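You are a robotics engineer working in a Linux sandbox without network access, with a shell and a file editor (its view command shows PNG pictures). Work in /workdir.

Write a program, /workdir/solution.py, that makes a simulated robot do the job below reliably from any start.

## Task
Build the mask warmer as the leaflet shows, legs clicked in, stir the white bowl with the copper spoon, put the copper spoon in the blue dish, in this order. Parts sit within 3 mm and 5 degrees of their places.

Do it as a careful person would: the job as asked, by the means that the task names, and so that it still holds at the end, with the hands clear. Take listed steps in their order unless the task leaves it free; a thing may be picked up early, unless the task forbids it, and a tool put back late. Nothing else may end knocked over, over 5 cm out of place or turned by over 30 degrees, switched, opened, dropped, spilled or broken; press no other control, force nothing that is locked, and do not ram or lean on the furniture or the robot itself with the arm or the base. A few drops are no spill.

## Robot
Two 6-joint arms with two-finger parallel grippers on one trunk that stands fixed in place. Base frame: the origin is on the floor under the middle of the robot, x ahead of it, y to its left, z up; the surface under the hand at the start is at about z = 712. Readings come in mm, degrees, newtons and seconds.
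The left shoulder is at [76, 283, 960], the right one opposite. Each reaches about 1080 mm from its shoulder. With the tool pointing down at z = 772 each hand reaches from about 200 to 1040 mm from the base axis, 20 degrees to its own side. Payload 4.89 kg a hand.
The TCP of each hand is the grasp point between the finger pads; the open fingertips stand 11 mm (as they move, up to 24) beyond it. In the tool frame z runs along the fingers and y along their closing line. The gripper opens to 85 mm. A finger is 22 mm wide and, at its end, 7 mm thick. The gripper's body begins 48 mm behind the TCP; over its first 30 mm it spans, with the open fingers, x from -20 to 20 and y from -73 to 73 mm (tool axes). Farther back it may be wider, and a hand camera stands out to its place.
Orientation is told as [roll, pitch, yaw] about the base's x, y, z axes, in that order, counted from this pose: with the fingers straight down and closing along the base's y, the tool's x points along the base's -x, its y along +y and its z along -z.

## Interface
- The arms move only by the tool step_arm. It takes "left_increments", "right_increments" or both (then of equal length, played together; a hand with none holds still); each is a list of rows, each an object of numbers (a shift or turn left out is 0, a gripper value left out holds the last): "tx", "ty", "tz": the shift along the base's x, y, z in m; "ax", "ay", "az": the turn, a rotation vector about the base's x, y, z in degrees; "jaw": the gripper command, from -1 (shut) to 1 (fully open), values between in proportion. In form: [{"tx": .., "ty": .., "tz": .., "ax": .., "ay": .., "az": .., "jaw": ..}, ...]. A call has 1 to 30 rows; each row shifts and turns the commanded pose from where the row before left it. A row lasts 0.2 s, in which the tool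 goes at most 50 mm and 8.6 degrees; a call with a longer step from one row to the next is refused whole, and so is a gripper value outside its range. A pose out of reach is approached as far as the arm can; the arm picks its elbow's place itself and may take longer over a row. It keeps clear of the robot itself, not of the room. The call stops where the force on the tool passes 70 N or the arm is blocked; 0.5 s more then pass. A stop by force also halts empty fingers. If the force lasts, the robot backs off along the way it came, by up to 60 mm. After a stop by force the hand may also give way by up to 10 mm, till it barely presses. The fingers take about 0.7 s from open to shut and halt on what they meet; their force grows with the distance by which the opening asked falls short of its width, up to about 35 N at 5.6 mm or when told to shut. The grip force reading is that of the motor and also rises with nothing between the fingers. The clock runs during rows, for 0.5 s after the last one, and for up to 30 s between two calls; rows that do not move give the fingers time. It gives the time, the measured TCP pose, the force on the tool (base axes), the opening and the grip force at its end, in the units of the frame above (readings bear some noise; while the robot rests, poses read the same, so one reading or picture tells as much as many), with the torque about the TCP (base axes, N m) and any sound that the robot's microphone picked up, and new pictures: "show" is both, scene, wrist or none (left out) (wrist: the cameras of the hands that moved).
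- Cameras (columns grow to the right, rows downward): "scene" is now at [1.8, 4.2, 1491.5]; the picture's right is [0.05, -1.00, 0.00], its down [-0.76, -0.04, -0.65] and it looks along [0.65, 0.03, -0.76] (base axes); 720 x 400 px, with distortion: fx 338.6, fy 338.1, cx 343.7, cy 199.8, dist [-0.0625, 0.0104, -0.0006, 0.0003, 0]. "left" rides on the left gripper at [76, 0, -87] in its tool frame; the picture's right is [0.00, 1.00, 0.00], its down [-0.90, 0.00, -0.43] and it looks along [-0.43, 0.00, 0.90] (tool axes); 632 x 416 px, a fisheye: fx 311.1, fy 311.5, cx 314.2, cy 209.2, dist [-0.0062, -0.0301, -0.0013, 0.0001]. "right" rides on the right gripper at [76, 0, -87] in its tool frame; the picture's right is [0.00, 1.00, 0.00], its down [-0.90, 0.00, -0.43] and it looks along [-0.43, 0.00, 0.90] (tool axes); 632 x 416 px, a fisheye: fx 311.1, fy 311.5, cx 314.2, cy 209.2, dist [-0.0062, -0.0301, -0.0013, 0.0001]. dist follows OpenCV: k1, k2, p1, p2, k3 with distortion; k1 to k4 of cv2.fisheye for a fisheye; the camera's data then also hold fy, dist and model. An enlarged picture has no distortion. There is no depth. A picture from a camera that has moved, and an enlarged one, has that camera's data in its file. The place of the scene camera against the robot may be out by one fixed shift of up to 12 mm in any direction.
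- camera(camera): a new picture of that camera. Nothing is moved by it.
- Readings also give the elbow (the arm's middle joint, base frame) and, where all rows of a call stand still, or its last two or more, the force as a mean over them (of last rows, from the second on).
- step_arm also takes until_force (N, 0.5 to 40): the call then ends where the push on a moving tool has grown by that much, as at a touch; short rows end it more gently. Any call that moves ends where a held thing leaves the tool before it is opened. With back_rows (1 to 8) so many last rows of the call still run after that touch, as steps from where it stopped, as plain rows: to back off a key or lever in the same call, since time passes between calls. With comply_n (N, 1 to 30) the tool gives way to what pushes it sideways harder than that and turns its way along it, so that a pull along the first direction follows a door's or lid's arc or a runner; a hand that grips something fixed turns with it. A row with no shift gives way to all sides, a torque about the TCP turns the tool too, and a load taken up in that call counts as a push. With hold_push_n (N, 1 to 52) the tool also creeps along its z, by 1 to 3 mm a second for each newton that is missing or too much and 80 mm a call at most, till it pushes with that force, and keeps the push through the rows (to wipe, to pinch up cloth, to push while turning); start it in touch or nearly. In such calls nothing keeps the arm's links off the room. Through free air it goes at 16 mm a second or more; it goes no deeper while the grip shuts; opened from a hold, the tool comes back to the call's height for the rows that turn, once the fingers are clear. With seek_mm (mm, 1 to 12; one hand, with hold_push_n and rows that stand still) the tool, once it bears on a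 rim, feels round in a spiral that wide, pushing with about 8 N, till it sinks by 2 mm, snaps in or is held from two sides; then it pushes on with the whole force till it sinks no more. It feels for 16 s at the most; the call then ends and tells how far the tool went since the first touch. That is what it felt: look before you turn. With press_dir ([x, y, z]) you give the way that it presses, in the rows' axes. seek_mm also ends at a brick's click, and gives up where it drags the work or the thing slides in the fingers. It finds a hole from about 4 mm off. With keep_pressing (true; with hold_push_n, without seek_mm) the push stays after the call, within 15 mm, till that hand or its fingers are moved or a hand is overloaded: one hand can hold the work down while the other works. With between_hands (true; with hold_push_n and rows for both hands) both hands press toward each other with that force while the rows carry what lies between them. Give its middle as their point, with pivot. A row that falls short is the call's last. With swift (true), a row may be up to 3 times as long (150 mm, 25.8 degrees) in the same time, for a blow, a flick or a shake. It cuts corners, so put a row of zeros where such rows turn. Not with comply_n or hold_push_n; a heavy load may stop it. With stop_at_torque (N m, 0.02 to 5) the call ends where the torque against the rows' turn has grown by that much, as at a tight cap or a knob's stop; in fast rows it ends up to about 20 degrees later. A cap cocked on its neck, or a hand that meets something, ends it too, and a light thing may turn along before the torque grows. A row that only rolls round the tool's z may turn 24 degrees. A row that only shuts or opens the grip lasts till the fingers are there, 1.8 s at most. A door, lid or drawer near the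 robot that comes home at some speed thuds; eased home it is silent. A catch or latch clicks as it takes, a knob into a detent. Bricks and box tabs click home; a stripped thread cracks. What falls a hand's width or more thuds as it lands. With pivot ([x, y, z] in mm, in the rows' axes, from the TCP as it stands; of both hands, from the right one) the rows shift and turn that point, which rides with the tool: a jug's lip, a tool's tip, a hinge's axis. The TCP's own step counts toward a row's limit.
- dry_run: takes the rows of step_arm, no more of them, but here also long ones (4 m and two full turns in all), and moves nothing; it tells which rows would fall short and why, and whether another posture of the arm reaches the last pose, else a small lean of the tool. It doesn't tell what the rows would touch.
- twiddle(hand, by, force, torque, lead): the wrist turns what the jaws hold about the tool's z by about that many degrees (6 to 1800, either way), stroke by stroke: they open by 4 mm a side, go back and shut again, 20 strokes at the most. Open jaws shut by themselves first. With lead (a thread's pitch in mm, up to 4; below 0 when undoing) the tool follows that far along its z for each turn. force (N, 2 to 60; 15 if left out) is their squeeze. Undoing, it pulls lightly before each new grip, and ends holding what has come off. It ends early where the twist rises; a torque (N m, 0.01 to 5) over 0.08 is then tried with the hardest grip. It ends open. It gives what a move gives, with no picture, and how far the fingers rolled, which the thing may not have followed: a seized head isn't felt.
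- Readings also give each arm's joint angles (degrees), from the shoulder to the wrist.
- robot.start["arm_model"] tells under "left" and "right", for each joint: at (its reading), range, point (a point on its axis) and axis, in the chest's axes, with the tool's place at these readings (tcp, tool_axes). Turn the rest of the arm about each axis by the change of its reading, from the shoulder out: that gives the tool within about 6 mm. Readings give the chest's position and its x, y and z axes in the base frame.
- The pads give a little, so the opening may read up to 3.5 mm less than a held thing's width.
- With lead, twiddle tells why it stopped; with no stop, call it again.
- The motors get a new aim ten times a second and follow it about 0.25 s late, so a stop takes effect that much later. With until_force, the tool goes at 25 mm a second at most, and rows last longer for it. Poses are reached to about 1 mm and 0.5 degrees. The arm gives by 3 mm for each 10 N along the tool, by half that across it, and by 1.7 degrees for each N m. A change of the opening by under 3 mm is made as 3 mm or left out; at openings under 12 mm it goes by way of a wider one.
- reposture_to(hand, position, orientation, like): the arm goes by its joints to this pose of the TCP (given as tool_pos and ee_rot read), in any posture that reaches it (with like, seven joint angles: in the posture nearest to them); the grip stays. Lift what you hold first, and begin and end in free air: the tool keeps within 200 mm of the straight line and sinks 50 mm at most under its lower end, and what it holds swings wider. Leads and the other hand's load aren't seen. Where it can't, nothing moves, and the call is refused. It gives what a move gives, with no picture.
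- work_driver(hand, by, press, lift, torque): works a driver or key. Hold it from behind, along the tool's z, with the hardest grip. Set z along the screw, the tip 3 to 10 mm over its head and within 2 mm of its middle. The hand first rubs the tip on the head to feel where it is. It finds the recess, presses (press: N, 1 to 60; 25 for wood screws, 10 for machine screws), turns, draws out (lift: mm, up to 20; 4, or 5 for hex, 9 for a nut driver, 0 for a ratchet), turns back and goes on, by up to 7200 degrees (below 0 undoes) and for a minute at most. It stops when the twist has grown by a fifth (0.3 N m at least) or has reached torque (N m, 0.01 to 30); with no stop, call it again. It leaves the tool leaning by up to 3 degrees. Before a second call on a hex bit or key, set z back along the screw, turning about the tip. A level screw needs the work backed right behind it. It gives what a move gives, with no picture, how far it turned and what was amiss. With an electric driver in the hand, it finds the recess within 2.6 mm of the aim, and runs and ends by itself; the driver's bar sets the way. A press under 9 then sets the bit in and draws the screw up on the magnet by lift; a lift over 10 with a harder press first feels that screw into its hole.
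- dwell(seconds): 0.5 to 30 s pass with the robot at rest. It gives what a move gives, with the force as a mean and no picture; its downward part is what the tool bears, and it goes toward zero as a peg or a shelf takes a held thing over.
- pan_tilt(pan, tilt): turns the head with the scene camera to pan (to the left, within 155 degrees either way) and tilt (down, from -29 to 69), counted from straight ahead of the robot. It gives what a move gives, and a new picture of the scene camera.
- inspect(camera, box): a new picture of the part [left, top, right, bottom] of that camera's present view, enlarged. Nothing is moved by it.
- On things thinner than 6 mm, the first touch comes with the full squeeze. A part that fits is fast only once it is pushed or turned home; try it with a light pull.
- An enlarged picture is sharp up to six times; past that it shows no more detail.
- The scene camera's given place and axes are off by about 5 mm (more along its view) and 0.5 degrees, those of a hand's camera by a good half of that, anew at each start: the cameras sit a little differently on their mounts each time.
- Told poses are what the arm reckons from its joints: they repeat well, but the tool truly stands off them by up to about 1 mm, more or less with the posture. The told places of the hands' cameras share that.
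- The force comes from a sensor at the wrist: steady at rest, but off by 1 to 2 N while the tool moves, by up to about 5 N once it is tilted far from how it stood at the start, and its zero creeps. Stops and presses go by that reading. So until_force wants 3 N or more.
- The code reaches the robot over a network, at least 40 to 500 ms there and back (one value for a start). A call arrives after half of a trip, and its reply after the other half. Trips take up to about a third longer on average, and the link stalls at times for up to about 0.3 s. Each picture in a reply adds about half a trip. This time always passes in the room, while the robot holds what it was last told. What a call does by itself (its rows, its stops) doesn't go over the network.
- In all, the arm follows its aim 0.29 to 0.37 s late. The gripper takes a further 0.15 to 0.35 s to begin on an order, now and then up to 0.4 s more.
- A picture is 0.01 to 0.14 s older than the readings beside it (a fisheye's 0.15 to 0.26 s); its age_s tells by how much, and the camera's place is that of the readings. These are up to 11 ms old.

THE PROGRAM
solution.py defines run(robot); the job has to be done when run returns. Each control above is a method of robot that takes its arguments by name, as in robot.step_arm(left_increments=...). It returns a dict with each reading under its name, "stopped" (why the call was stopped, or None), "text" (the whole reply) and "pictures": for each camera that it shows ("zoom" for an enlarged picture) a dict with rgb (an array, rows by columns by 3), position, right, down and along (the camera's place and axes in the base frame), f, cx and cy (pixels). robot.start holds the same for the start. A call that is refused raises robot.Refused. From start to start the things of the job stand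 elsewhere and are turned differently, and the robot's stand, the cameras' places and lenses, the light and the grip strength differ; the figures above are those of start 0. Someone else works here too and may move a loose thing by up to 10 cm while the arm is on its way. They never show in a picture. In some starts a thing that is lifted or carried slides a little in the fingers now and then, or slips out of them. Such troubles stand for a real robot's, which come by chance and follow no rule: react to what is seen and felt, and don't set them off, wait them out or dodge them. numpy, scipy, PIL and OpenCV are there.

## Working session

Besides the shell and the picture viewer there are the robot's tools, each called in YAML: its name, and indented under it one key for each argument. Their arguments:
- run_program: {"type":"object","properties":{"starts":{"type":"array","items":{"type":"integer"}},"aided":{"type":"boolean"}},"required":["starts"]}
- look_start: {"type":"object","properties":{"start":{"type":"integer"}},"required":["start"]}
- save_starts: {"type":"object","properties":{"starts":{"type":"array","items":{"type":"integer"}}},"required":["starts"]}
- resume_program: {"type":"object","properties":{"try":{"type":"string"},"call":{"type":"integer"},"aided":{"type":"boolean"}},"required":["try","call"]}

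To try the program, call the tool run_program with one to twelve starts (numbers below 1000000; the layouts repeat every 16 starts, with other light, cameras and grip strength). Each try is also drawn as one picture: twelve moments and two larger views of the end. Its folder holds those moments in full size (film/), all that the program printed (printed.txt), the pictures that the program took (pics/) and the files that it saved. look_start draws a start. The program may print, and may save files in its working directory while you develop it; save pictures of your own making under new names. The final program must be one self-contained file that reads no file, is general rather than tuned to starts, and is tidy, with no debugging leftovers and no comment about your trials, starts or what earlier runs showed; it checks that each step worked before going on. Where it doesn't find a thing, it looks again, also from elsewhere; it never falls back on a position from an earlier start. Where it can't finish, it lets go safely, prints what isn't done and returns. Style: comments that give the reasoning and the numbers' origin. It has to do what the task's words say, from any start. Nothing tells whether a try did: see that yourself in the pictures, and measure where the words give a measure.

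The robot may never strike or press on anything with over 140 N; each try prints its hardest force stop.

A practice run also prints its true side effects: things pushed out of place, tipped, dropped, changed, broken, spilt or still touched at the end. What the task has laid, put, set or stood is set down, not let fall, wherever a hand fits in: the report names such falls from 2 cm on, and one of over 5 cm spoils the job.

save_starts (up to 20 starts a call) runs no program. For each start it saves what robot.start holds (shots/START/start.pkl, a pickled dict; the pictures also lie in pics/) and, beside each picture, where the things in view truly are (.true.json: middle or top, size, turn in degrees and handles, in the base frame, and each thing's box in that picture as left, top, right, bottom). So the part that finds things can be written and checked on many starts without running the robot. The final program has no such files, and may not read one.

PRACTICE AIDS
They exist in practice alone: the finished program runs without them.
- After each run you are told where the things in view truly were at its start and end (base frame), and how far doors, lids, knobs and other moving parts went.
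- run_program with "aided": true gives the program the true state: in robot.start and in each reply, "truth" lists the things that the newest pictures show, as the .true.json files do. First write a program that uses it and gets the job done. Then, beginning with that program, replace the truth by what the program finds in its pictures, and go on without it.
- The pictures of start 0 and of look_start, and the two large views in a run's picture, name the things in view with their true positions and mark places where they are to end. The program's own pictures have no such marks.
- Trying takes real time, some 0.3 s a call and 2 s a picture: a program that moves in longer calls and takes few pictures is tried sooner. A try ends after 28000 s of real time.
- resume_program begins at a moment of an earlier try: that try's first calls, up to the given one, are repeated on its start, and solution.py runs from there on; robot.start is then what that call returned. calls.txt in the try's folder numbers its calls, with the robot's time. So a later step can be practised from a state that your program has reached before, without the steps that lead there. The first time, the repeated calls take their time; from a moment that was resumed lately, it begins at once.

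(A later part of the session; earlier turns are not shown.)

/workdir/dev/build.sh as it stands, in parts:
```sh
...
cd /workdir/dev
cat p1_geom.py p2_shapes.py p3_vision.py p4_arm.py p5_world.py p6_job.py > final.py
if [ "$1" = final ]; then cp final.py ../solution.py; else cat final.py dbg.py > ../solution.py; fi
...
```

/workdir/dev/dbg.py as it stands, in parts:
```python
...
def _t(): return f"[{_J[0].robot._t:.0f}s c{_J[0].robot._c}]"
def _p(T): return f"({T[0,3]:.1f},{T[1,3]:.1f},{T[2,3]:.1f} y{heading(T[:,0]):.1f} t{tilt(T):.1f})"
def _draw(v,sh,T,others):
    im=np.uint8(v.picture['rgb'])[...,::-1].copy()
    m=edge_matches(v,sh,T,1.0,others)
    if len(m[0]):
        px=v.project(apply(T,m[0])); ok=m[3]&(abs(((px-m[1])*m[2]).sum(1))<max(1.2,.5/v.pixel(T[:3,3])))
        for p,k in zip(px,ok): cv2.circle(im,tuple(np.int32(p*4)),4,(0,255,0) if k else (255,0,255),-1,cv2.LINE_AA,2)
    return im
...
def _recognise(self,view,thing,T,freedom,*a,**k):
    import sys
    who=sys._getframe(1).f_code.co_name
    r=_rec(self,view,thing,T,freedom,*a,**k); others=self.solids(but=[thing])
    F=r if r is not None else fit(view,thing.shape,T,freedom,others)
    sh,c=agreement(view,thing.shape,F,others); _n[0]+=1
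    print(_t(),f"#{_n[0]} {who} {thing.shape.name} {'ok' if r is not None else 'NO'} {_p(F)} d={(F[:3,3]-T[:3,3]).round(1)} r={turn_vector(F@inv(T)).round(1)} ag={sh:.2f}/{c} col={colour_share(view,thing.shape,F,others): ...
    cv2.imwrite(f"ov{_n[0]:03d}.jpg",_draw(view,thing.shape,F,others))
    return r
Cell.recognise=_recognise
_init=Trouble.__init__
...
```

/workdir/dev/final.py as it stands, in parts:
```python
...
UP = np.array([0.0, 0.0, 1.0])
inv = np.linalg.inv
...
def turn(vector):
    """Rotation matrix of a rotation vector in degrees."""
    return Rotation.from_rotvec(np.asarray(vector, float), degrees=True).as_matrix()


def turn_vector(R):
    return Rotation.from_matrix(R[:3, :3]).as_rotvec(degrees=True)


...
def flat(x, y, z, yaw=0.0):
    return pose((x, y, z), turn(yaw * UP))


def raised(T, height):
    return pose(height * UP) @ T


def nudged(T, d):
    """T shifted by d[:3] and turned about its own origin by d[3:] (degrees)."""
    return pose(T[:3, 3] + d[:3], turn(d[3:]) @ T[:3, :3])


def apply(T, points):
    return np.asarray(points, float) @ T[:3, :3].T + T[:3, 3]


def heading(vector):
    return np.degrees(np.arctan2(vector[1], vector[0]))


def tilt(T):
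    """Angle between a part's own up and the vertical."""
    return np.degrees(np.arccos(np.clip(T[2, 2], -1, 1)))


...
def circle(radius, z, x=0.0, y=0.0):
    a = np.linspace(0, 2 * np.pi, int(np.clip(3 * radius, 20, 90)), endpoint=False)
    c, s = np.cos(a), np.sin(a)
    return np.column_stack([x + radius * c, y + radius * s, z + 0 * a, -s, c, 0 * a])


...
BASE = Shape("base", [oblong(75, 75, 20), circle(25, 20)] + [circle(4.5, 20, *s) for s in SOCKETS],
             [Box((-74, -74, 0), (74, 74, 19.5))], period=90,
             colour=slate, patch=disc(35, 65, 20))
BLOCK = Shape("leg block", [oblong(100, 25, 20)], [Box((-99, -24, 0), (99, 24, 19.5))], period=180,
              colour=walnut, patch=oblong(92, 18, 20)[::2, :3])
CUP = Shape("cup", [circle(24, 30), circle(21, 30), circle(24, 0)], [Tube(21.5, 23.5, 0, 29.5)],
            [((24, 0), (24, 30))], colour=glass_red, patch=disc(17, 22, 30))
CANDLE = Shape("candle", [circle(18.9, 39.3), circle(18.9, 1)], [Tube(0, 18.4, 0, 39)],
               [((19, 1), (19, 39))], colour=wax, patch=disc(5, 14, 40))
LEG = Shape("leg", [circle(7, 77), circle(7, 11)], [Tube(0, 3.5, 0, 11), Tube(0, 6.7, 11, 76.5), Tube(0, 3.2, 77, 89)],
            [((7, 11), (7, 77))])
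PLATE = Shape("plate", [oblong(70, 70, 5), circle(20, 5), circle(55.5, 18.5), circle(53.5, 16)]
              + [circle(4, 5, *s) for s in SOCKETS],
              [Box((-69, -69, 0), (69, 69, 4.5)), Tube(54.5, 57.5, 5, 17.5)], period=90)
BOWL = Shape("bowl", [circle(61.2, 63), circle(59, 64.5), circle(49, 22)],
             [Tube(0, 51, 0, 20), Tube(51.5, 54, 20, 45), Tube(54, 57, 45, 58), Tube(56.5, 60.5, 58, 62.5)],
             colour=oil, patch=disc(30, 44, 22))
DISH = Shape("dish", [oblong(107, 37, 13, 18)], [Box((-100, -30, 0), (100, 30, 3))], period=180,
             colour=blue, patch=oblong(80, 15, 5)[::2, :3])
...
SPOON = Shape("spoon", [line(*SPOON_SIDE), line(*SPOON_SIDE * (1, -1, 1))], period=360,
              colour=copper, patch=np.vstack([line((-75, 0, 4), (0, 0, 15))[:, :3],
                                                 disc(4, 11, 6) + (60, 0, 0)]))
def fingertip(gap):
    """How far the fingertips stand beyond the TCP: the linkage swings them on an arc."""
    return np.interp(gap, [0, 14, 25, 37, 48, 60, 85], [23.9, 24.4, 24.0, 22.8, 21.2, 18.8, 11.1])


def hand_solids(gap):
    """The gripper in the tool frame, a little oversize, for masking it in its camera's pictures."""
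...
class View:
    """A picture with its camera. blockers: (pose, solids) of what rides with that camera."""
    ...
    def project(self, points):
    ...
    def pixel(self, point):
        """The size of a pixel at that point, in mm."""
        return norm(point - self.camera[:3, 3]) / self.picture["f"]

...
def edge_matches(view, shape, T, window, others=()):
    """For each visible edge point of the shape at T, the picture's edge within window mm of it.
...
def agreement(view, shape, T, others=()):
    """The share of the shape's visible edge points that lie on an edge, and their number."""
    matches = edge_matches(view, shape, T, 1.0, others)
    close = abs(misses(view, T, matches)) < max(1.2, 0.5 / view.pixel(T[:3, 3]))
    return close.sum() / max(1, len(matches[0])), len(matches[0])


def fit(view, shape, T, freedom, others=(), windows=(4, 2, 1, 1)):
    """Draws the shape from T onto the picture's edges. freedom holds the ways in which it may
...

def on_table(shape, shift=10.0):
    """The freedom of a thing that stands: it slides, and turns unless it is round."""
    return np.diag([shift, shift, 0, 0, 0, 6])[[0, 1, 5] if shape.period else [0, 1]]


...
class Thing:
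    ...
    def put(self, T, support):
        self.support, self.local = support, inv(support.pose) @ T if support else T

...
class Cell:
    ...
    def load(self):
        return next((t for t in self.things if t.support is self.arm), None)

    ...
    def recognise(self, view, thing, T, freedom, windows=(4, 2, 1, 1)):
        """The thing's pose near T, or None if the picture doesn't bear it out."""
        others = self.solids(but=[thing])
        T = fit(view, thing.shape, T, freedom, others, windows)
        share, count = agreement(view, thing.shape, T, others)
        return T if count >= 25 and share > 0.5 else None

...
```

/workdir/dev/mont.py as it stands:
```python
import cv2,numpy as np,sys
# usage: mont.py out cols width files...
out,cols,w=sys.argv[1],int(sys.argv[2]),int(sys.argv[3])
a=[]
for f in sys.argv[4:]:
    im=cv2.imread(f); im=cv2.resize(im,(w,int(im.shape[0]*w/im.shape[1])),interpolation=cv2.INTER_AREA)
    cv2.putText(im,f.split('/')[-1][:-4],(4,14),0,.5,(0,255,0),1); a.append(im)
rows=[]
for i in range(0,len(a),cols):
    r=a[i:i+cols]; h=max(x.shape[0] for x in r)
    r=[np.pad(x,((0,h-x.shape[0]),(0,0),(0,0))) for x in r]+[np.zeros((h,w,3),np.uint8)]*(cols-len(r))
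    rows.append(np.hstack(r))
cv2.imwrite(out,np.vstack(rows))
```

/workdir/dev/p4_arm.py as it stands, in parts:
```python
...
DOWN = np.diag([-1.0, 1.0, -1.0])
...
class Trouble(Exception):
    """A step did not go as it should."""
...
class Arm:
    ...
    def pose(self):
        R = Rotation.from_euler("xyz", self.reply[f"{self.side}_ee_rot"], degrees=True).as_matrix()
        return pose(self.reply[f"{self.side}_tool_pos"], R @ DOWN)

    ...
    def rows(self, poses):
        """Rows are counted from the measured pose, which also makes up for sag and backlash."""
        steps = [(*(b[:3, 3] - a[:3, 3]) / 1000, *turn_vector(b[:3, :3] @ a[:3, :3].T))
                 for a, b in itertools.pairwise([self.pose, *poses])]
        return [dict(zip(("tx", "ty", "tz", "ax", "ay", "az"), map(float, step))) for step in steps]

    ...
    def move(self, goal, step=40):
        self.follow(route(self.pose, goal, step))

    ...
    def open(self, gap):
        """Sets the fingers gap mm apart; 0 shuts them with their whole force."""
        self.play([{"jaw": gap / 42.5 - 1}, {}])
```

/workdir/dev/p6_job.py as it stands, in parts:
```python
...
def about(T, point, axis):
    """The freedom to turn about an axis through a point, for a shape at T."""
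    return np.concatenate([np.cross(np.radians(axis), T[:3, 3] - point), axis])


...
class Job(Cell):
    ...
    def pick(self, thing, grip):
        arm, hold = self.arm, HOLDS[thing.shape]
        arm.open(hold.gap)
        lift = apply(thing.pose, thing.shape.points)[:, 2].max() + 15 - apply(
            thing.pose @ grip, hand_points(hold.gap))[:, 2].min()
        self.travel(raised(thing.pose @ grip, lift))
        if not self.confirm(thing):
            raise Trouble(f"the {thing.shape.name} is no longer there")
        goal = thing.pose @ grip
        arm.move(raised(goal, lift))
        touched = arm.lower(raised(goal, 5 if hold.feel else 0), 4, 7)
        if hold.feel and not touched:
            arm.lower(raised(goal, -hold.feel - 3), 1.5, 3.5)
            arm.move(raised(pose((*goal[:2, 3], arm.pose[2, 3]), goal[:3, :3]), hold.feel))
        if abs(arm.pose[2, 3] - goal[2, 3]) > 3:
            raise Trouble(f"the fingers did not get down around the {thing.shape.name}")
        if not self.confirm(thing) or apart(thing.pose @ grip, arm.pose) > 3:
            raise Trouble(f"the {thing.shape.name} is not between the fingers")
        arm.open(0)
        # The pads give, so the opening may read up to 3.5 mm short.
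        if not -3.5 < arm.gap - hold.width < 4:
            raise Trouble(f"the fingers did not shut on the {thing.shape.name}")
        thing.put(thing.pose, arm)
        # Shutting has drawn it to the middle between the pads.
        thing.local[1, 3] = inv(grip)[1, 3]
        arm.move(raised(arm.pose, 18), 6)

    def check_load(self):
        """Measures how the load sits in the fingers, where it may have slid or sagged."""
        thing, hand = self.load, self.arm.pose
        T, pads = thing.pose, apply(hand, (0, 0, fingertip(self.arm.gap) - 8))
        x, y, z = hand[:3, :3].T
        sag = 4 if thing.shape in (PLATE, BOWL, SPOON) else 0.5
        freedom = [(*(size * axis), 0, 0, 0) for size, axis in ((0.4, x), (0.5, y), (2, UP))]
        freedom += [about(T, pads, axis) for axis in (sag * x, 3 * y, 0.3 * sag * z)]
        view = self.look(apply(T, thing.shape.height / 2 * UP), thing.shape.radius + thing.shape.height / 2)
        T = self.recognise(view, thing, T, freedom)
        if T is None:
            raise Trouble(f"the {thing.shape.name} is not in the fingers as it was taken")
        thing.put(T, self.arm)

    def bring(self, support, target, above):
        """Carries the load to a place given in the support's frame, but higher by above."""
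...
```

View /workdir/runs/016_start0/film.png

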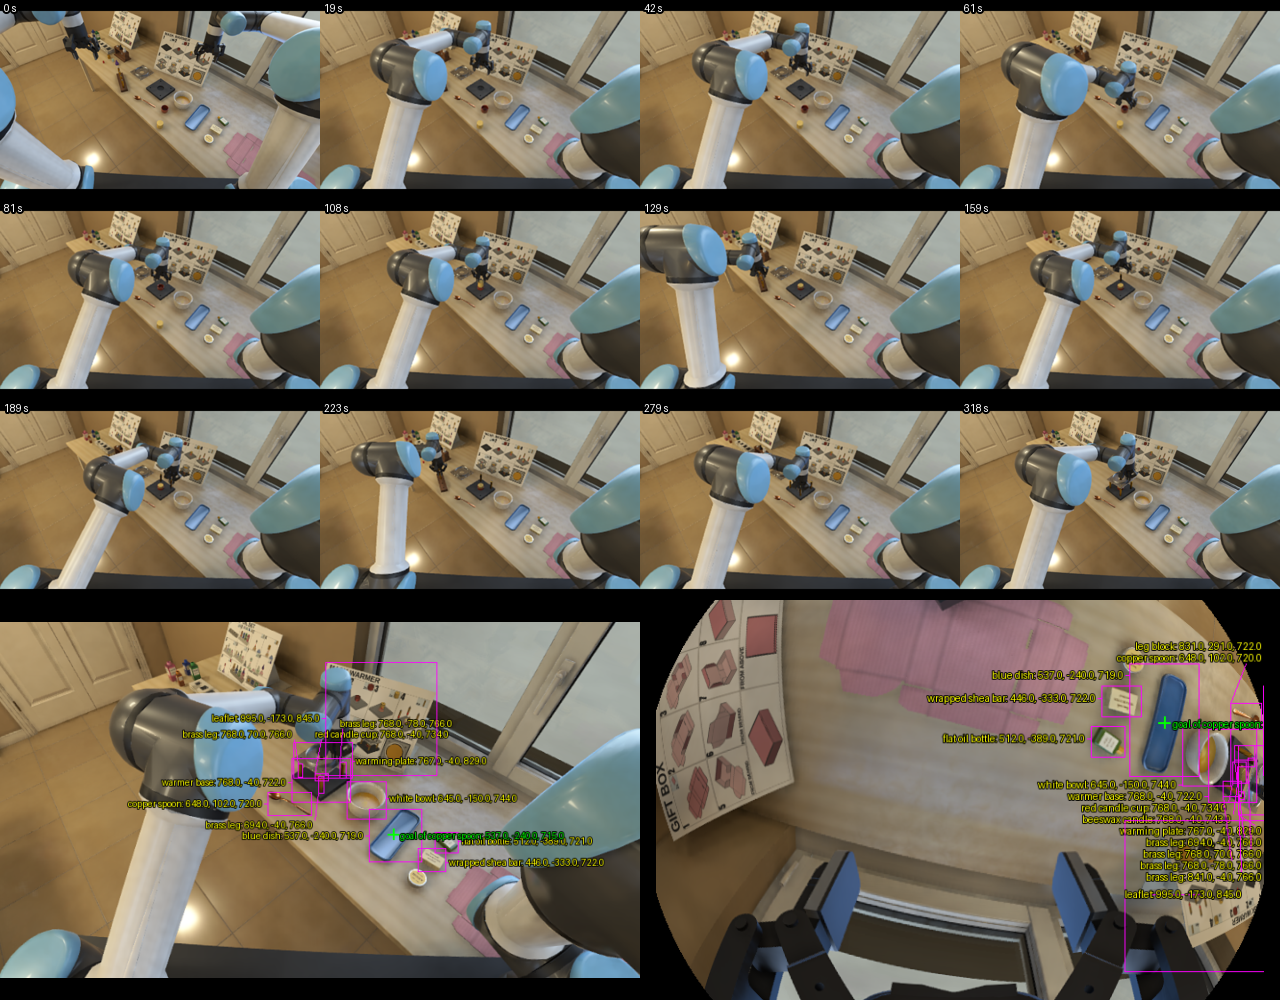

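```bash
cd /workdir/dev; grep calibrate ../runs/016_start0/log.txt | cut -c1-200; cat ../runs/016_start0/pics/212_left.json; echo; cat ../start0/pics/000_left.json; cat vt.py | head -50
```

```text
[36s c16] #2 calibrate base ok (769.5,-4.9,710.2 y45.0 t0.0) d=[-0.3 -1.3 -2. ] r=[ 0.  -0.  -0.8] ag=0.99/355 col=1.00
[42s c18] #3 calibrate base ok (768.4,-2.5,710.7 y45.0 t0.2) d=[ 0.4 -0.6 -1.5] r=[-0.2  0.  -0.8] ag=0.88/355 col=1.00
[48s c20] #4 calibrate base ok (766.3,-3.9,710.4 y45.0 t0.2) d=[-0.6  0.1 -1.8] r=[-0.  -0.2 -0.8] ag=0.88/355 col=1.00
[48s c20] calibrate (array([-0.1 , -1.61, -1.59,  0.02, -0.02,  0.05]), '(767.9,-4.3,712.2 y45.0 t0.0)')
{"position": [659.5, -5.4, 930.7], "right": [0.4981, 0.867, 0.0037], "down": [0.7053, -0.4077, 0.5799], "along": [0.5042, -0.2863, -0.8147], "f": 311.1, "cx": 314.2, "cy": 209.2, "fy": 311.5, "dist": [-0.0062, -0.0301, -0.0013, 0.0001], "model": "fisheye", "age_s": 0.207}
{"position": [491.1, 346.2, 1201.0], "right": [-0.0006, 1.0, -0.0012], "down": [0.9022, 0.001, 0.4312], "along": [0.4312, -0.0008, -0.9022], "f": 311.1, "cx": 314.2, "cy": 209.2, "fy": 311.5, "dist": [-0.0062, -0.0301, -0.0013, 0.0001], "model": "fisheye", "age_s": 0.2}import pickle,glob,json,time
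for f in ('p1_geom','p2_shapes','p3_vision'): exec(open(f'/workdir/dev/{f}.py').read())
LAY=json.load(open('/workdir/dev/layouts.json'))
def logs(pat='008_start*'):
    for d in sorted(glob.glob('/workdir/runs/'+pat)):
        f=glob.glob(d+'/**/log.pkl',recursive=True)
        if f: s=int(d.split('start')[-1]); yield s,LAY[s%16],pickle.load(open(f[0],'rb'))
def mkview(e,fix=None):
    H=pose(e['p'],e['R'])
    if e['tag'] in('scene','tile'): return View(e['pic'])
    v=View(e['pic'],[(H,hand_solids(e['w']))]); v.hand=H; v.told=v.camera.copy()
    if fix is not None: refit(v,fix)
    return v
def refit(v,fix):
    R=v.hand[:3,:3]; v.camera=nudged(v.told,np.r_[R@fix[:3],R@fix[3:]])
def draw(v,items,scale=1):
    im=cv2.resize(np.uint8(v.picture['rgb'])[...,::-1],None,fx=scale,fy=scale,interpolation=cv2.INTER_CUBIC).copy()
    for sh,T,*o in items:
        o=o[0] if o else ()
        m=edge_matches(v,sh,T,1.0,o)
        if not len(m[0]): continue
        px=v.project(apply(T,m[0])); ok=m[3]&(abs(((px-m[1])*m[2]).sum(1))<max(1.2,.5/v.pixel(T[:3,3])))
        for p,k in zip(px,ok): cv2.circle(im,tuple(np.int32(((p+.5)*scale-.5)*4)),4,(0,255,0) if k else (255,0,255),-1,cv2.LINE_AA,2)
    return im
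def sheet(ims,cols,out='/tmp/a.png',w=None):
    w=w or ims[0].shape[1]
    a=[cv2.resize(i,(w,int(i.shape[0]*w/i.shape[1])),interpolation=cv2.INTER_AREA) for i in ims]; rows=[]
    for i in range(0,len(a),cols):
        r=a[i:i+cols]; h=max(x.shape[0] for x in r)
        rows.append(np.hstack([np.pad(x,((0,h-x.shape[0]),(0,0),(0,0))) for x in r]+[np.zeros((h,w,3),np.uint8)]*(cols-len(r))))
    cv2.imwrite(out,np.vstack(rows))
def calibrate(views,T,verbose=False,zs=0.3,use=None):
    sig=np.array([2,2,5,.3,.3,.3]); x=np.zeros(10); fr=np.diag([10,10,zs,0,0,3.])[[0,1,2,5]]
    def state(x):
        for v in views: refit(v,x[:6]*sig)
        return nudged(T,x[6:]@fr)
    for v in views: refit(v,np.zeros(6))
    own=[fit([v],BASE,search(v,BASE,T[:3,3],15,1.5,1)[0][1],np.diag([10,10,6,.4,.4,3]),windows=(6,4,2,1,1)) for v in views]
    ms=[edge_matches(v,BASE,t,1) for v,t in zip(views,own)]
    ms=[(m[0]@turn(90*round(wrap(heading(t[:,0])-heading(T[:,0]))/90)*UP).T,*m[1:]) for m,t in zip(ms,own)]
    def res(x):
        t=state(x); return np.concatenate([misses(v,t,m)/8 for v,m in zip(views,ms)]+[x])
    x=least_squares(res,x,loss='soft_l1').x; t=state(x)
    if verbose:
        print('  fix',(x[:6]*sig).round(2),'base',t[:3,3].round(2),round(heading(t[:,0]),2),'rms',[round(float(np.median(abs(misses(v,t,m)))),2) for v,m in zip(views,ms)],[round(float(agreement(v,BASE,o)[0]),2) for v,o in zip(views,own)])
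        for v in views:
            o=fit([v],BASE,t,np.diag([10,10,6,.4,.4,3])); print('      ',(o[:3,3]-t[:3,3]).round(2),turn_vector(o@inv(t)).round(2),round(float(agreement(v,BASE,o)[0]),2))
    return x[:6]*sig,t
```

```bash
cd /workdir/dev; cat > h.py <<'EOF'
import pickle,glob,json,time,sys
for f in ('p1_geom','p2_shapes','p3_vision','p4_arm','p5_world','p6_job'): exec(open(f'/workdir/dev/{f}.py').read())
np.set_printoptions(suppress=True,linewidth=200,precision=2)
SH={s.name:s for s in (BASE,CUP,CANDLE,BLOCK,PLATE,BOWL,SPOON,DISH,LEG)}
def P(T): return f"({T[0,3]:.1f},{T[1,3]:.1f},{T[2,3]:.1f} y{heading(T[:,0]):.1f} t{tilt(T):.1f})"
def pic(path):
    d=json.load(open(path+'.json')); d['rgb']=cv2.imread(path+'.png')[...,::-1].copy(); return d
def rec(run,n):
    """view, shape, T, freedom, others, hand, gap of a recognise call"""
    d=pickle.load(open(glob.glob(f'/workdir/runs/{run}*/rec{n:03d}.pkl')[0],'rb'))
    d['picture']['rgb']=cv2.imdecode(d['picture']['rgb'],1)
    v=View(d['picture'],[(d['hand'],hand_solids(d['gap']))]); v.camera=d['camera']
    d['view']=v; d['shape']=SH[d['name']]; d['others']=[(T,SH[n].solids) for n,T in d['things']]
    return d
def draw(v,items,scale=1):
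    im=cv2.resize(np.uint8(v.picture['rgb'])[...,::-1],None,fx=scale,fy=scale,interpolation=cv2.INTER_CUBIC).copy()
    for sh,T,*o in items:
        o=o[0] if o else ()
        m=edge_matches(v,sh,T,1.0,o)
        if not len(m[0]): continue
        px=v.project(apply(T,m[0])); ok=m[3]&(abs(((px-m[1])*m[2]).sum(1))<max(1.2,.5/v.pixel(T[:3,3])))
        for p,k in zip(px,ok): cv2.circle(im,tuple(np.int32(((p+.5)*scale-.5)*4)),4,(0,255,0) if k else (255,0,255),-1,cv2.LINE_AA,2)
    return im
def sheet(ims,cols,out='/tmp/a.png',w=None):
    w=w or ims[0].shape[1]
    a=[cv2.resize(i,(w,int(i.shape[0]*w/i.shape[1])),interpolation=cv2.INTER_AREA) for i in ims]; rows=[]
    for i in range(0,len(a),cols):
        r=a[i:i+cols]; h=max(x.shape[0] for x in r)
        rows.append(np.hstack([np.pad(x,((0,h-x.shape[0]),(0,0),(0,0))) for x in r]+[np.zeros((h,w,3),np.uint8)]*(cols-len(r))))
    cv2.imwrite(out,np.vstack(rows))
EOF
python - <<'EOF'
import re
s=open('/workdir/dev/dbg.py').read()
s=s.replace("""    cv2.imwrite(f"ov{_n[0]:03d}.jpg",_draw(view,thing.shape,F,others))
""","""    cv2.imwrite(f"ov{_n[0]:03d}.jpg",_draw(view,thing.shape,F,others))
    pickle.dump(dict(picture=dict(view.picture,rgb=cv2.imencode('.jpg',np.uint8(view.picture['rgb']),[1,97])[1]),camera=view.camera,hand=self.arm.pose,gap=self.arm.gap,name=thing.shape.name,T=T,F=F,freedom=np.array(freedom,float),things=[(t.shape.name,t.pose) for t in self.things if t is not thing]),open(f"rec{_n[0]:03d}.pkl",'wb'))
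""")
open('/workdir/dev/dbg.py','w').write(s)
EOF
cat > t1.py <<'EOF'
exec(open('h.py').read())
p=pic('../runs/016_start0/pics/212_left'); p0=pic('../start0/pics/000_left')
mount=inv(pose((567.1,345.9,1113.4),turn((-0.1,0,0))@DOWN))@View(p0).camera
v=View(p); hand=v.camera@inv(mount); v.blockers=[(hand,hand_solids(4.4))]
me=np.array([-0.1 , -1.61, -1.59,  0.02, -0.02,  0.05])
v.camera=nudged(v.camera,(me.reshape(2,3)@hand[:3,:3].T).ravel())
T0=flat(768.7,-4.1,826.5,45.4)
x,y,z=hand[:3,:3].T; pads=apply(hand,(0,0,fingertip(4.4)-8))
print(hand,pads)
ims=[]
for sag in (0,4,8,12,-4,-8,-12):
    T=nudged(T0,about(T0,pads,sag*x/ max(1,abs(sag)))*max(1,abs(sag)))
    fr=[(*(s*a),0,0,0) for s,a in ((1,x),(1,y),(2,UP))]+[about(T,pads,a) for a in (4*x,3*y,1.2*z)]
    F=fit(v,PLATE,T,fr); print(sag,P(F),agreement(v,PLATE,F),turn_vector(F@inv(T0))@hand[:3,:3]); ims.append((agreement(v,PLATE,F)[0],F))
F=max(ims,key=lambda a:a[0])[1]
print('rim point in hand',apply(inv(hand)@F,apply(inv(T0),pads)))
cv2.imwrite('/tmp/a.png',draw(v,[(PLATE,F)],2))
EOF
python t1.py
```

```text
[[ -0.85   0.5    0.15 737.48]
 [  0.49   0.87  -0.08 -50.18]
 [ -0.17   0.    -0.99 857.46]
 [  0.     0.     0.     1.  ]] [739.89 -51.51 841.64]
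0 (767.1,-4.0,826.0 y46.5 t1.6) (np.float64(0.40939597315436244), 298) [-0.02  1.56 -1.14]
4 (767.1,-5.0,820.5 y46.3 t5.1) (np.float64(0.6933333333333334), 300) [ 4.82  0.49 -1.76]
8 (767.3,-5.4,820.2 y46.0 t6.9) (np.float64(0.8733333333333333), 300) [ 6.54 -1.27 -1.88]
12 (767.0,-6.9,815.7 y45.1 t11.0) (np.float64(0.4816053511705686), 299) [10.84  0.31 -1.84]
-4 (767.5,-2.8,833.3 y47.4 t6.6) (np.float64(0.4305555555555556), 288) [-6.7  -1.38 -0.86]
-8 (768.6,-1.3,836.3 y47.7 t10.7) (np.float64(0.3250883392226148), 283) [-10.58  -2.72  -0.51]
-12 (768.4,-1.2,837.9 y47.7 t10.9) (np.float64(0.35106382978723405), 282) [-11.04  -1.75  -0.5 ]
rim point in hand [ 0.22  0.33 15.92]
```

View /tmp/a.png

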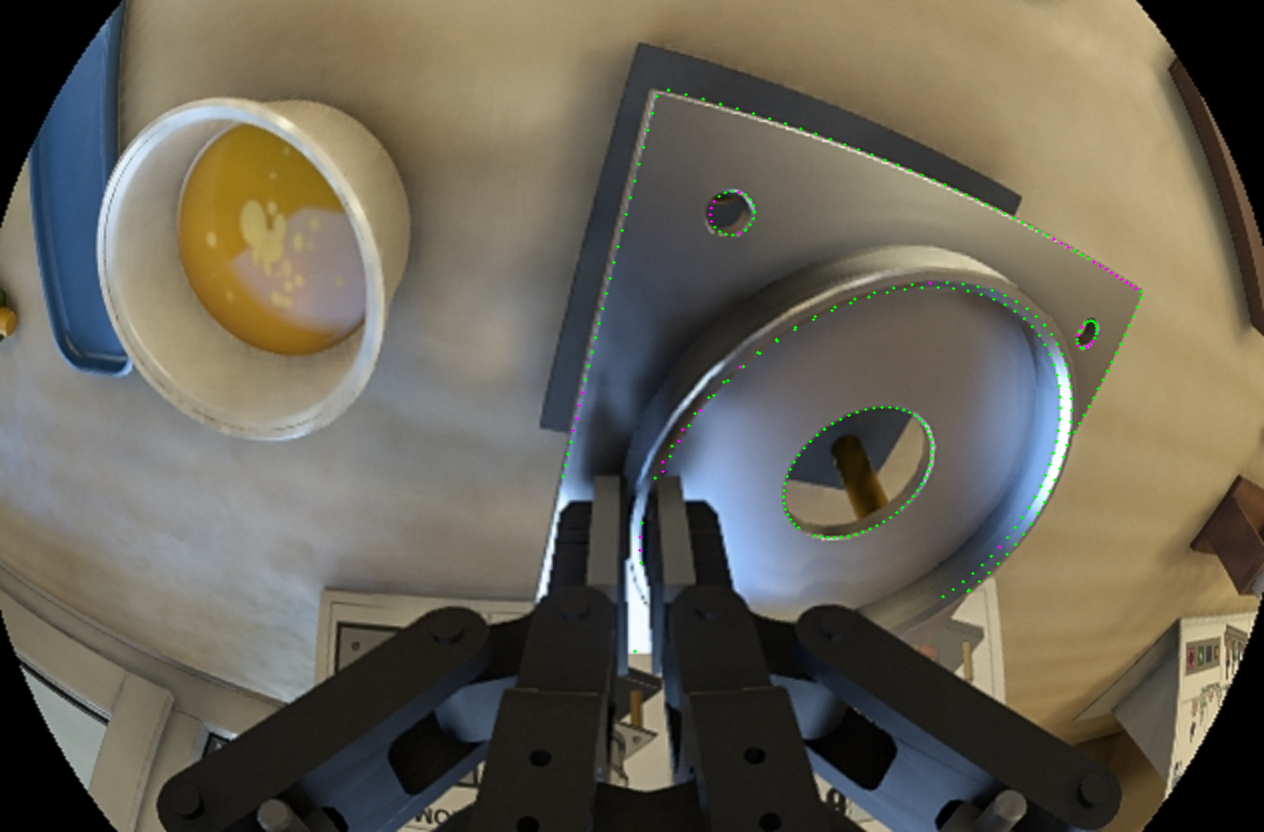

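```bash
cd /workdir/dev; cat >> t1.py <<'EOF'
t=time.time()
for i in range(20): F=fit(v,PLATE,T,fr); agreement(v,PLATE,F)
print((time.time()-t)/20)
res=[]
for sag in (-12,-6,0,6,12):
  for sw in (-12,-6,0,6,12):
    for sl in (0,5,10):
      T=raised(pose(pads)@pose(R=turn(sag*x+sw*y))@pose(-pads)@T0,-sl)
      F=fit(v,PLATE,T,fr,windows=(6,3,1.5)); res.append((round(agreement(v,PLATE,F)[0],2),sag,sw,sl,P(F)))
for r in sorted(res)[::-1][:12]: print(r)
EOF
python t1.py | tail -13
```

```text
0.011842095851898193
(np.float64(0.87), 6, 0, 0, '(767.2,-5.6,820.3 y45.8 t6.8)')
(np.float64(0.68), 6, 0, 5, '(767.6,-5.5,818.9 y45.8 t5.2)')
(np.float64(0.63), 6, -6, 0, '(767.9,-5.7,819.7 y45.8 t6.9)')
(np.float64(0.61), 6, -6, 5, '(768.4,-5.7,817.9 y45.7 t6.1)')
(np.float64(0.6), 0, -6, 10, '(768.9,-4.8,816.2 y46.2 t4.0)')
(np.float64(0.59), 0, -12, 5, '(769.7,-5.1,818.8 y46.4 t8.0)')
(np.float64(0.58), 0, 0, 5, '(768.0,-4.6,819.7 y46.3 t2.0)')
(np.float64(0.58), 0, 0, 0, '(767.3,-4.7,821.0 y46.3 t2.9)')
(np.float64(0.58), 0, -12, 10, '(770.1,-5.0,816.1 y46.5 t6.8)')
(np.float64(0.57), 6, 6, 10, '(766.2,-4.9,812.0 y46.3 t7.8)')
(np.float64(0.56), 6, 6, 5, '(766.0,-5.1,816.6 y46.3 t7.0)')
(np.float64(0.56), 0, 6, 5, '(766.7,-4.1,819.7 y46.4 t4.3)')
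```

```bash
cd /workdir/dev; python - <<'EOF'
s=open('p3_vision.py').read()
s=s.replace('''def on_table(shape''','''def wide_fit(view, shape, T, freedom, others=()):
    """fit draws the shape over no more than some 3 mm, so it is begun anew from either side along
    each freedom, for as long as that makes clearly more of the edges agree."""
    T = fit(view, shape, T, freedom, others)
    share = agreement(view, shape, T, others)[0]
    while True:
        tries = [fit(view, shape, nudged(T, k * np.array(way)), freedom, others)
                 for way in freedom for k in (-3, -2, -1, 0, 1, 2, 3)]
        shares = [agreement(view, shape, other, others)[0] for other in tries]
        if max(shares) < share + 0.04:
            return T
        T, share = tries[np.argmax(shares)], max(shares)


def on_table(shape''')
open('p3_vision.py','w').write(s)
s=open('p6_job.py').read()
s=s.replace('''        T = self.recognise(view, thing, T, freedom)
        if T is None:
            raise Trouble(f"the {thing.shape.name} is not in the fingers''','''        T = self.recognise(view, thing, wide_fit(view, thing.shape, T, freedom), freedom, (1,))
        if T is None:
            raise Trouble(f"the {thing.shape.name} is not in the fingers''')
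s=s.replace('''        arm.move(raised(arm.pose, 18), 6)
''','''        arm.move(raised(arm.pose, 30), 6)
        self.check_load()
''')
s=s.replace('''        thing.put(T, self.arm)

    def bring''','''        print('   in hand', thing.shape.name, (T[:3,3]-thing.pose[:3,3])@hand[:3,:3], turn_vector(T@inv(thing.pose))@hand[:3,:3], 'w', self.arm.gap) #DBG
        thing.put(T, self.arm)

    def bring''')
open('p6_job.py','w').write(s)
s=open('dbg.py').read()
s=s.replace("suppress=True,","suppress=True,precision=1,")
open('dbg.py','w').write(s)
EOF
cat > build.sh <<'EOF'
#!/bin/sh
cd /workdir/dev
cat p1_geom.py p2_shapes.py p3_vision.py p4_arm.py p5_world.py p6_job.py > all.py
grep -v '#DBG' all.py > final.py
if [ "$1" = final ]; then cp final.py ../solution.py; else cat all.py dbg.py > ../solution.py; fi
python -c "import time;t=time.time();exec(open('/workdir/solution.py').read());print('ok',round(time.time()-t,1))"
EOF
./build.sh
```

```text
ok 0.3
```

run_program:
  starts: [0]

```text
start 0: the program ran to its end; ended at 394 s after 219 calls; force stops 0; side effects: none; picture: runs/017_start0/film.png
truly, at the start (base frame, mm): red candle cup middle [580.0, -33.0, 727.0], turned 127.0 degrees; beeswax candle middle [462.0, -5.0, 732.0], turned 83.0 degrees; warming plate middle [963.0, 151.0, 721.0], turned 45.0 degrees; white bowl middle [645.0, -150.0, 744.0], turned -42.0 degrees; brass leg middle [901.0, 318.0, 765.0], turned -69.0 degrees; brass leg middle [854.0, 300.0, 765.0], turned -69.0 degrees; brass leg middle [808.0, 282.0, 765.0], turned -69.0 degrees; brass leg middle [761.0, 264.0, 765.0], turned -69.0 degrees; copper spoon middle [648.0, 102.0, 720.0], turned 61.0 degrees; blue dish top [537.0, -240.0, 715.0], turned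 -39.0 degrees; blue dish middle [537.0, -240.0, 719.0], turned -39.0 degrees; flat oil bottle middle [512.0, -389.0, 721.0], turned -55.0 degrees; leaflet middle [995.0, -173.0, 845.0], turned -120.0 degrees; warmer base middle [768.0, -4.0, 722.0], turned -135.0 degrees; wrapped shea bar middle [446.0, -333.0, 722.0], turned -127.0 degrees; second window handle middle [803.0, -652.0, 1077.0], turned to 0.0 degrees (shut 0.0, open 90.0)
truly, at the end (base frame, mm): red candle cup middle [767.0, -5.0, 734.0], turned 141.0 degrees; beeswax candle middle [767.0, -5.0, 743.0], turned 98.0 degrees; warming plate middle [767.0, -4.0, 807.0], turned 45.0 degrees; white bowl middle [765.0, -6.0, 835.0], turned -25.0 degrees; brass leg middle [694.0, -4.0, 766.0], turned -107.0 degrees; brass leg middle [768.0, 69.0, 766.0], turned -91.0 degrees; brass leg middle [768.0, -78.0, 766.0], turned -105.0 degrees; brass leg middle [841.0, -4.0, 766.0], turned -74.0 degrees; copper spoon middle [648.0, 102.0, 720.0], turned 61.0 degrees; blue dish top [537.0, -240.0, 715.0], turned -39.0 degrees; warmer base middle [768.0, -4.0, 722.0], turned -135.0 degrees; leg block middle [831.0, 291.0, 722.0], turned -159.0 degrees; blue dish middle [537.0, -240.0, 719.0], turned -39.0 degrees; pink gift box left side middle [339.0, -604.0, 713.0], turned to 0.0 degrees (shut 90.0, open 0.0); pink gift box left back ear middle [271.0, -672.0, 713.0], turned to 0.0 degrees (shut 90.0, open 0.0)
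truly, parts that move: second window handle turns from 0 (shut) to 90 (open) degrees: 0 at the start, 0 to 0 on the way, 0 at the end; pink gift box left side turns from 90 (shut) to 0 (open) degrees: 0 at the start, 0 to 0 on the way, 0 at the end; pink gift box left back ear turns from 90 (shut) to 0 (open) degrees: 0 at the start, 0 to 0 on the way, 0 at the end; pink gift box inner wall turns from 90 (shut) to 0 (open) degrees: 0 at the start, 0 to 0 on the way, 0 at the end; pink gift box wall top turns from 90 (shut) to 0 (open) degrees: -0 at the start, -0 to -0 on the way, -0 at the end
cpu 21 troubles 1 | <run_path>.Trouble: there is no room to take the spoon
```

```bash
cd /workdir/runs/017_start0; cut -c1-200 log.txt | grep -v "confirm.* ok\|spot.* ok\|^  File\|~~~\|lower (False" | grep -v "^    [a-z]"
```

```text
[22s c10]     [743.7, -3.9, 901.4] w 0.0 g 28.0 F [0.1, 0.2, -0.2] []
[28s c12] lower (True, array([ 0.4,  0.4, 15.2]), [-0.7, -0.7, 1.2], '')
[31s c14] feel_table 712.2
[37s c16] #2 calibrate base ok (769.8,-4.6,710.6 y45.0 t0.2) d=[ 0.2 -0.9 -1.6] r=[-0.   0.2 -0.8] ag=0.82/355 col=1.00
[43s c18] #3 calibrate base ok (768.6,-2.4,710.5 y45.0 t0.3) d=[ 0.3 -0.8 -1.7] r=[-0.3  0.  -0.8] ag=0.89/355 col=1.00
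[48s c20] #4 calibrate base ok (766.1,-3.7,710.5 y45.0 t0.2) d=[ 0.5  0.3 -1.7] r=[-0.  -0.2 -0.8] ag=0.95/355 col=1.00
[48s c20] calibrate (array([-0.2, -1.8, -1.5, -0. , -0. ,  0.1]), '(768.0,-4.2,712.2 y45.0 t0.0)')
[56s c23] plan ('cup', 'pick', array([-30., 578.,  -0.]), 'lean', 0, 'place', array([-22., 715.,   7.]))
[66s c30]     [581.0, -33.2, 749.4] w 47.2 g 34.3 F [0.2, 0.9, 0.5] []
[69s c32] #8 check_load cup ok (581.1,-32.5,741.7 y-0.0 t0.3) d=[ 0.1 -0.  -0.1] r=[ 0.  -0.1 -0. ] ag=0.92/183 col=0.68
   in hand cup [-0.4  0.4  0.4] [-0.1 -0.3  0. ] w 47.2
[74s c35] #10 check_load cup ok (768.0,-4.5,747.4 y14.8 t0.1) d=[-0.  0.  0.] r=[0. 0. 0.] ag=0.98/180 col=0.51
   in hand cup [ 0.   0.1 -0.1] [-0.  -0.1 -0. ] w 47.2
[76s c36] line_up [ 0.3 -0.5 17.6]
[79s c37] lower (True, array([-0.2,  0. ,  2.3]), [0.1, -0.7, 0.7], '(768.1,-4.7,719.0 y14.8 t0.1)')
[86s c42] #11 check_seated cup ok (767.8,-4.7,719.4 y15.0 t0.4) d=[-0.2 -0.5  0.2] r=[ 0.  -0.4  0. ] ag=0.99/153 col=0.42
[91s c45] plan ('candle', 'pick', array([-33., 472.,   3.]), 'lean', 0, 'place', array([-22., 717.,   7.]))
[102s c52]     [462.2, -5.7, 763.9] w 38.0 g 34.9 F [0.3, -0.2, -0.4] []
[104s c54] #15 check_load candle ok (462.5,-5.2,741.7 y-0.0 t0.5) d=[-0.  -0.   0.1] r=[-0.1  0.  -0. ] ag=0.95/107 col=0.00
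   in hand candle [-0.1  0.5 -0. ] [ 0.3 -0.4 -0. ] w 38.0
[110s c57] #17 check_load candle ok (767.6,-4.7,764.3 y14.9 t0.2) d=[-0.   0.   0.1] r=[ 0. -0. -0.] ag=0.95/109 col=0.84
   in hand candle [ 0.3 -0.3 -0.3] [ 0.   0.1 -0. ] w 38.0
[112s c58] line_up [-0.1 -0.3 31.3]
[116s c59] lower (True, array([0. , 0. , 2.7]), [0.7, -0.2, 0.1], '(767.7,-5.0,723.4 y15.4 t0.3)')
[123s c64] #18 check_seated candle ok (767.6,-5.3,724.0 y15.0 t0.3) d=[-0.1 -0.6  0.8] r=[-0.3 -0.2 -0. ] ag=0.98/88 col=0.00
[128s c67] plan ('leg', 'pick', array([ -1., 564.,  -7.]), 'lean', 10, 'place', array([-20., 738.,   5.]))
[140s c74]     [758.7, 264.2, 789.1] w 14.0 g 35.2 F [0.5, -0.2, -0.4] []
[143s c76] #22 check_load leg ok (761.9,263.7,750.4 y21.1 t1.3) d=[ 0.  -0.1 -0.1] r=[-0.1  0.1 -0. ] ag=1.00/64 col=1.00
   in hand leg [-0.4  0.2  1.1] [ 0.8  1.  -0. ] w 14.0
[148s c79] #24 check_load leg ok (842.2,-4.1,777.0 y15.1 t0.1) d=[ 0.   0.  -0.1] r=[0. 0. 0.] ag=0.98/66 col=1.00
   in hand leg [ 0.1 -0.   0.4] [-0.2  0.2  0. ] w 14.0
[151s c80] line_up [-0.1  0.1 16.1]
[154s c81] lower (True, array([ 0.8, -0.4,  2.1]), [0.5, 0.5, 0.5], '(842.4,-4.7,721.3 y15.1 t0.1)')
[156s c82]     [837.6, -4.7, 790.2] w 14.0 g 34.9 F [-1.9, 1.8, 10.4] []
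[158s c83]     [838.6, -3.9, 787.3] w 14.0 g 35.0 F [-5.4, 5.2, 27.7] ['heard: snap']
[160s c85] ease_off ([838.7, -3.9, 787.3], [2.6, 1.6, 1.3])
[168s c90] #25 check_seated leg ok (841.9,-4.6,721.2 y14.9 t0.4) d=[ 0.3 -0.2 -0.5] r=[-0.3 -0.3  0. ] ag=1.00/96 col=1.00
[173s c93] plan ('leg', 'pick', array([ -0., 652.,   6.]), 'lean', 0, 'place', array([-26., 758.,  -4.]))
[185s c100]     [808.4, 281.7, 787.7] w 13.6 g 35.0 F [0.3, -0.4, -0.2] []
[188s c102] #29 check_load leg ok (808.2,281.9,749.7 y21.2 t0.7) d=[-0.1 -0.  -0.1] r=[-0.1  0.1 -0. ] ag=0.97/60 col=1.00
   in hand leg [-0.3  0.4  0.9] [ 0.7 -0.  -0. ] w 13.6
[194s c105] #31 check_load leg ok (768.1,-77.1,826.6 y-14.7 t0.5) d=[-0.  0. -0.] r=[0. 0. 0.] ag=0.91/54 col=1.00
   in hand leg [ 0.2 -0.1 -0.8] [-0.1  0.3  0. ] w 13.6
[198s c106] line_up [-0.3  0.3 16.8]
[199s c107] lower (True, array([-0.2,  0. , 11. ]), [0.1, 0.3, -1.7], '(767.3,-78.1,730.2 y-15.2 t0.2)')
[201s c108]     [767.6, -79.1, 788.6] w 13.6 g 34.7 F [0.5, 1.4, 11.6] []
[203s c109]     [768.5, -78.9, 785.4] w 13.6 g 34.4 F [-2.0, 4.1, 26.2] ['heard: snap']
[206s c111] ease_off ([768.4, -78.9, 785.3], [6.4, 0.2, 1.4])
[214s c116] #32 check_seated leg ok (768.3,-78.2,721.0 y-15.0 t0.4) d=[ 0.4  0.2 -0.7] r=[-0.3 -0.2 -0. ] ag=0.98/95 col=1.00
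[220s c119] plan ('leg', 'pick', array([  1., 696.,   5.]), 'lean', 0, 'place', array([-17., 683.,   2.]))
[232s c126]     [854.6, 300.3, 789.0] w 13.6 g 35.0 F [0.1, -0.6, -0.5] []
[234s c128] #36 check_load leg ok (854.7,300.8,750.2 y21.1 t0.5) d=[ 0.  -0.   0.1] r=[-0.1  0.  -0. ] ag=0.91/58 col=1.00
   in hand leg [-0.4  0.4  0.7] [0.5 0.1 0. ] w 13.6
[239s c131] #38 check_load leg ok (767.6,68.2,826.0 y0.1 t0.6) d=[ 0.   0.  -0.1] r=[0.  0.1 0. ] ag=0.96/57 col=1.00
   in hand leg [0.2 0.  0.1] [-0.1  0.5  0. ] w 13.6
[243s c132] line_up [-0.1 -0.  16.3]
[246s c133] lower (True, array([0.4, 0.2, 2.3]), [-0.1, 0.2, 0.5], '(768.5,68.8,721.5 y-0.4 t0.2)')
[248s c134]     [768.0, 67.9, 789.9] w 13.6 g 35.2 F [-2.1, 0.9, 11.2] []
[250s c135]     [768.6, 68.6, 786.7] w 13.6 g 34.7 F [-4.6, 5.1, 26.3] ['heard: snap']
[251s c136] ease_off ([768.5, 68.6, 786.7], [3.2, 2.8, 2.0])
[259s c141] #39 check_seated leg ok (768.7,68.9,721.2 y-0.1 t0.4) d=[ 0.4  0.3 -0.5] r=[-0.3 -0.3 -0. ] ag=1.00/96 col=1.00
[264s c144] plan ('leg', 'pick', array([  2., 740.,   4.]), 'lean', 0, 'place', array([-24., 656.,  -6.]))
[276s c151]     [901.6, 318.4, 787.5] w 13.6 g 34.3 F [0.0, -0.5, -0.9] []
[279s c153] #43 check_load leg ok (901.9,318.8,750.8 y21.2 t0.4) d=[ 0.1  0.  -0.2] r=[-0.  0. -0.] ag=0.91/34 col=1.00
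   in hand leg [-0.6 -0.1  0.7] [ 0.4 -0.2  0. ] w 13.6
[284s c156] #45 check_load leg ok (694.6,-4.9,822.8 y-14.8 t1.6) d=[ 0.  -0.  -0.2] r=[0.  0.1 0. ] ag=0.95/43 col=1.00
   in hand leg [0.3 0.5 3.2] [-0.1  1.8  0. ] w 13.6
[289s c157] line_up [-0.1 -0.2 15.4]
[293s c159]     [693.2, -4.9, 790.1] w 13.6 g 34.3 F [-1.7, 1.2, 10.4] []
[295s c160]     [694.7, -4.9, 785.9] w 13.6 g 35.1 F [-0.3, 0.8, 24.6] ['heard: snap']
[297s c161] ease_off ([694.7, -4.9, 785.9], [6.4, -2.8, 0.1])
[304s c166] #46 check_seated leg ok (694.7,-4.6,721.1 y-15.1 t0.3) d=[ 0.2  0.2 -0.6] r=[-0.2 -0.2 -0. ] ag=0.99/95 col=1.00
[309s c169] plan ('plate', 'pick', array([-11., 777., -19.]), 'lean', 10, 'place', array([-25., 679.,  -5.]))
[320s c175] lower (True, array([-0.1, -0.2,  2.5]), [-0.3, -0.3, 0.8], '')
[323s c178]     [931.7, 104.0, 743.4] w 4.4 g 32.2 F [0.4, -0.2, 0.3] []
[325s c180] #50 check_load plate ok (961.6,149.5,735.9 y46.4 t5.9) d=[ 0.2  0.  -0. ] r=[-0.1 -0.3  0.1] ag=0.90/301 col=1.00
   in hand plate [ 1.6 -1.4  5.3] [ 5.3 -1.1 -2.1] w 4.8
[331s c183] #52 check_load plate ok (768.4,-5.1,825.8 y44.4 t0.8) d=[-0.  -0.1  0.1] r=[-0.  0. -0.] ag=0.90/304 col=1.00
   in hand plate [-0.2 -0.7  1. ] [ 1.  -0.7 -0. ] w 4.8
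[335s c185] line_up [ 0.1  0.3 16.6]
[345s c191] #53 check_seated plate ok (767.3,-4.8,798.2 y45.2 t0.6) d=[-0.2  0.5 -1. ] r=[-0.5  0.2  0.3] ag=0.98/483 col=1.00
[350s c194] plan ('bowl', 'pick', array([-43., 714.,  -2.]), 'lean', 13, 'place', array([-30., 739.,  -0.]))
[361s c201]     [603.4, -190.7, 776.6] w 7.6 g 34.4 F [1.8, 0.5, 0.8] []
[363s c203] #57 check_load bowl ok (644.4,-152.7,738.0 y-0.0 t3.9) d=[-0.  0. -0.] r=[0. 0. 0.] ag=0.80/152 col=0.69
   in hand bowl [-1.5 -2.5  2.9] [ 2.6 -1.6 -0.2] w 7.6
[370s c206] #59 check_load bowl ok (768.1,-4.7,833.4 y14.6 t0.2) d=[-0.1 -0.   0. ] r=[0. 0. 0.] ag=0.80/152 col=0.75
   in hand bowl [-0.5 -0.2  0.1] [-0.  -0.1  0.6] w 7.6
[372s c207] line_up [-0.4  0.5 18.9]
[382s c213] #60 check_seated bowl ok (765.7,-6.6,803.2 y15.4 t0.4) d=[-1.4 -1.7 -1. ] r=[-0.2 -0.3 -0. ] ag=0.92/255 col=0.80
[394s c219] TROUBLE there is no room to take the spoon
Traceback (most recent call last):
<run_path>.Trouble: there is no room to take the spoon
```

```bash
cd /workdir/runs/017_start0; grep -A16 "plan ('bowl" log.txt | cut -c1-200; python ../../dev/mont.py /tmp/a.png 2 640 ov056.jpg ov057.jpg ov059.jpg ov060.jpg
```

```text
[350s c194] plan ('bowl', 'pick', array([-43., 714.,  -2.]), 'lean', 13, 'place', array([-30., 739.,  -0.]))
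[354s c197] #55 confirm bowl ok (645.1,-149.5,712.2 y0.0 t0.0) d=[-0.1  0.4  0. ] r=[0. 0. 0.] ag=0.96/196 col=0.69
[359s c199] lower (False, array([-0.4,  0.3, -0.5]), [0.8, 0.2, -0.1], '')
[359s c200] #56 confirm bowl ok (645.1,-149.7,712.2 y0.0 t0.0) d=[-0.  -0.2  0. ] r=[0. 0. 0.] ag=0.98/159 col=0.60
[361s c201]     [603.4, -190.7, 776.6] w 7.6 g 34.4 F [1.8, 0.5, 0.8] []
[363s c203] #57 check_load bowl ok (644.4,-152.7,738.0 y-0.0 t3.9) d=[-0.  0. -0.] r=[0. 0. 0.] ag=0.80/152 col=0.69
   in hand bowl [-1.5 -2.5  2.9] [ 2.6 -1.6 -0.2] w 7.6
[370s c205] #58 confirm plate ok (767.1,-4.9,799.2 y45.4 t0.0) d=[-0.2 -0.   0. ] r=[0.  0.  0.3] ag=0.84/176 col=1.00
[370s c206] #59 check_load bowl ok (768.1,-4.7,833.4 y14.6 t0.2) d=[-0.1 -0.   0. ] r=[0. 0. 0.] ag=0.80/152 col=0.75
   in hand bowl [-0.5 -0.2  0.1] [-0.  -0.1  0.6] w 7.6
[372s c207] line_up [-0.4  0.5 18.9]
[375s c208] lower (False, array([ 0.8, -0.6,  1.6]), [0.8, 1.2, -1.9], '(767.7,-4.9,803.5 y15.5 t0.4)')
[382s c213] #60 check_seated bowl ok (765.7,-6.6,803.2 y15.4 t0.4) d=[-1.4 -1.7 -1. ] r=[-0.2 -0.3 -0. ] ag=0.92/255 col=0.80
[388s c216] #61 spot dish ok (536.3,-241.0,712.2 y140.9 t0.0) d=[ 0.6 -0.6  0. ] r=[ 0.   0.  -0.3] ag=0.90/176 col=0.57
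[394s c219] #62 spot spoon ok (648.4,101.8,712.2 y60.9 t0.0) d=[0.5 0.8 0. ] r=[0.  0.  2.7] ag=0.79/132 col=0.55
[394s c219] TROUBLE there is no room to take the spoon
Traceback (most recent call last):
```

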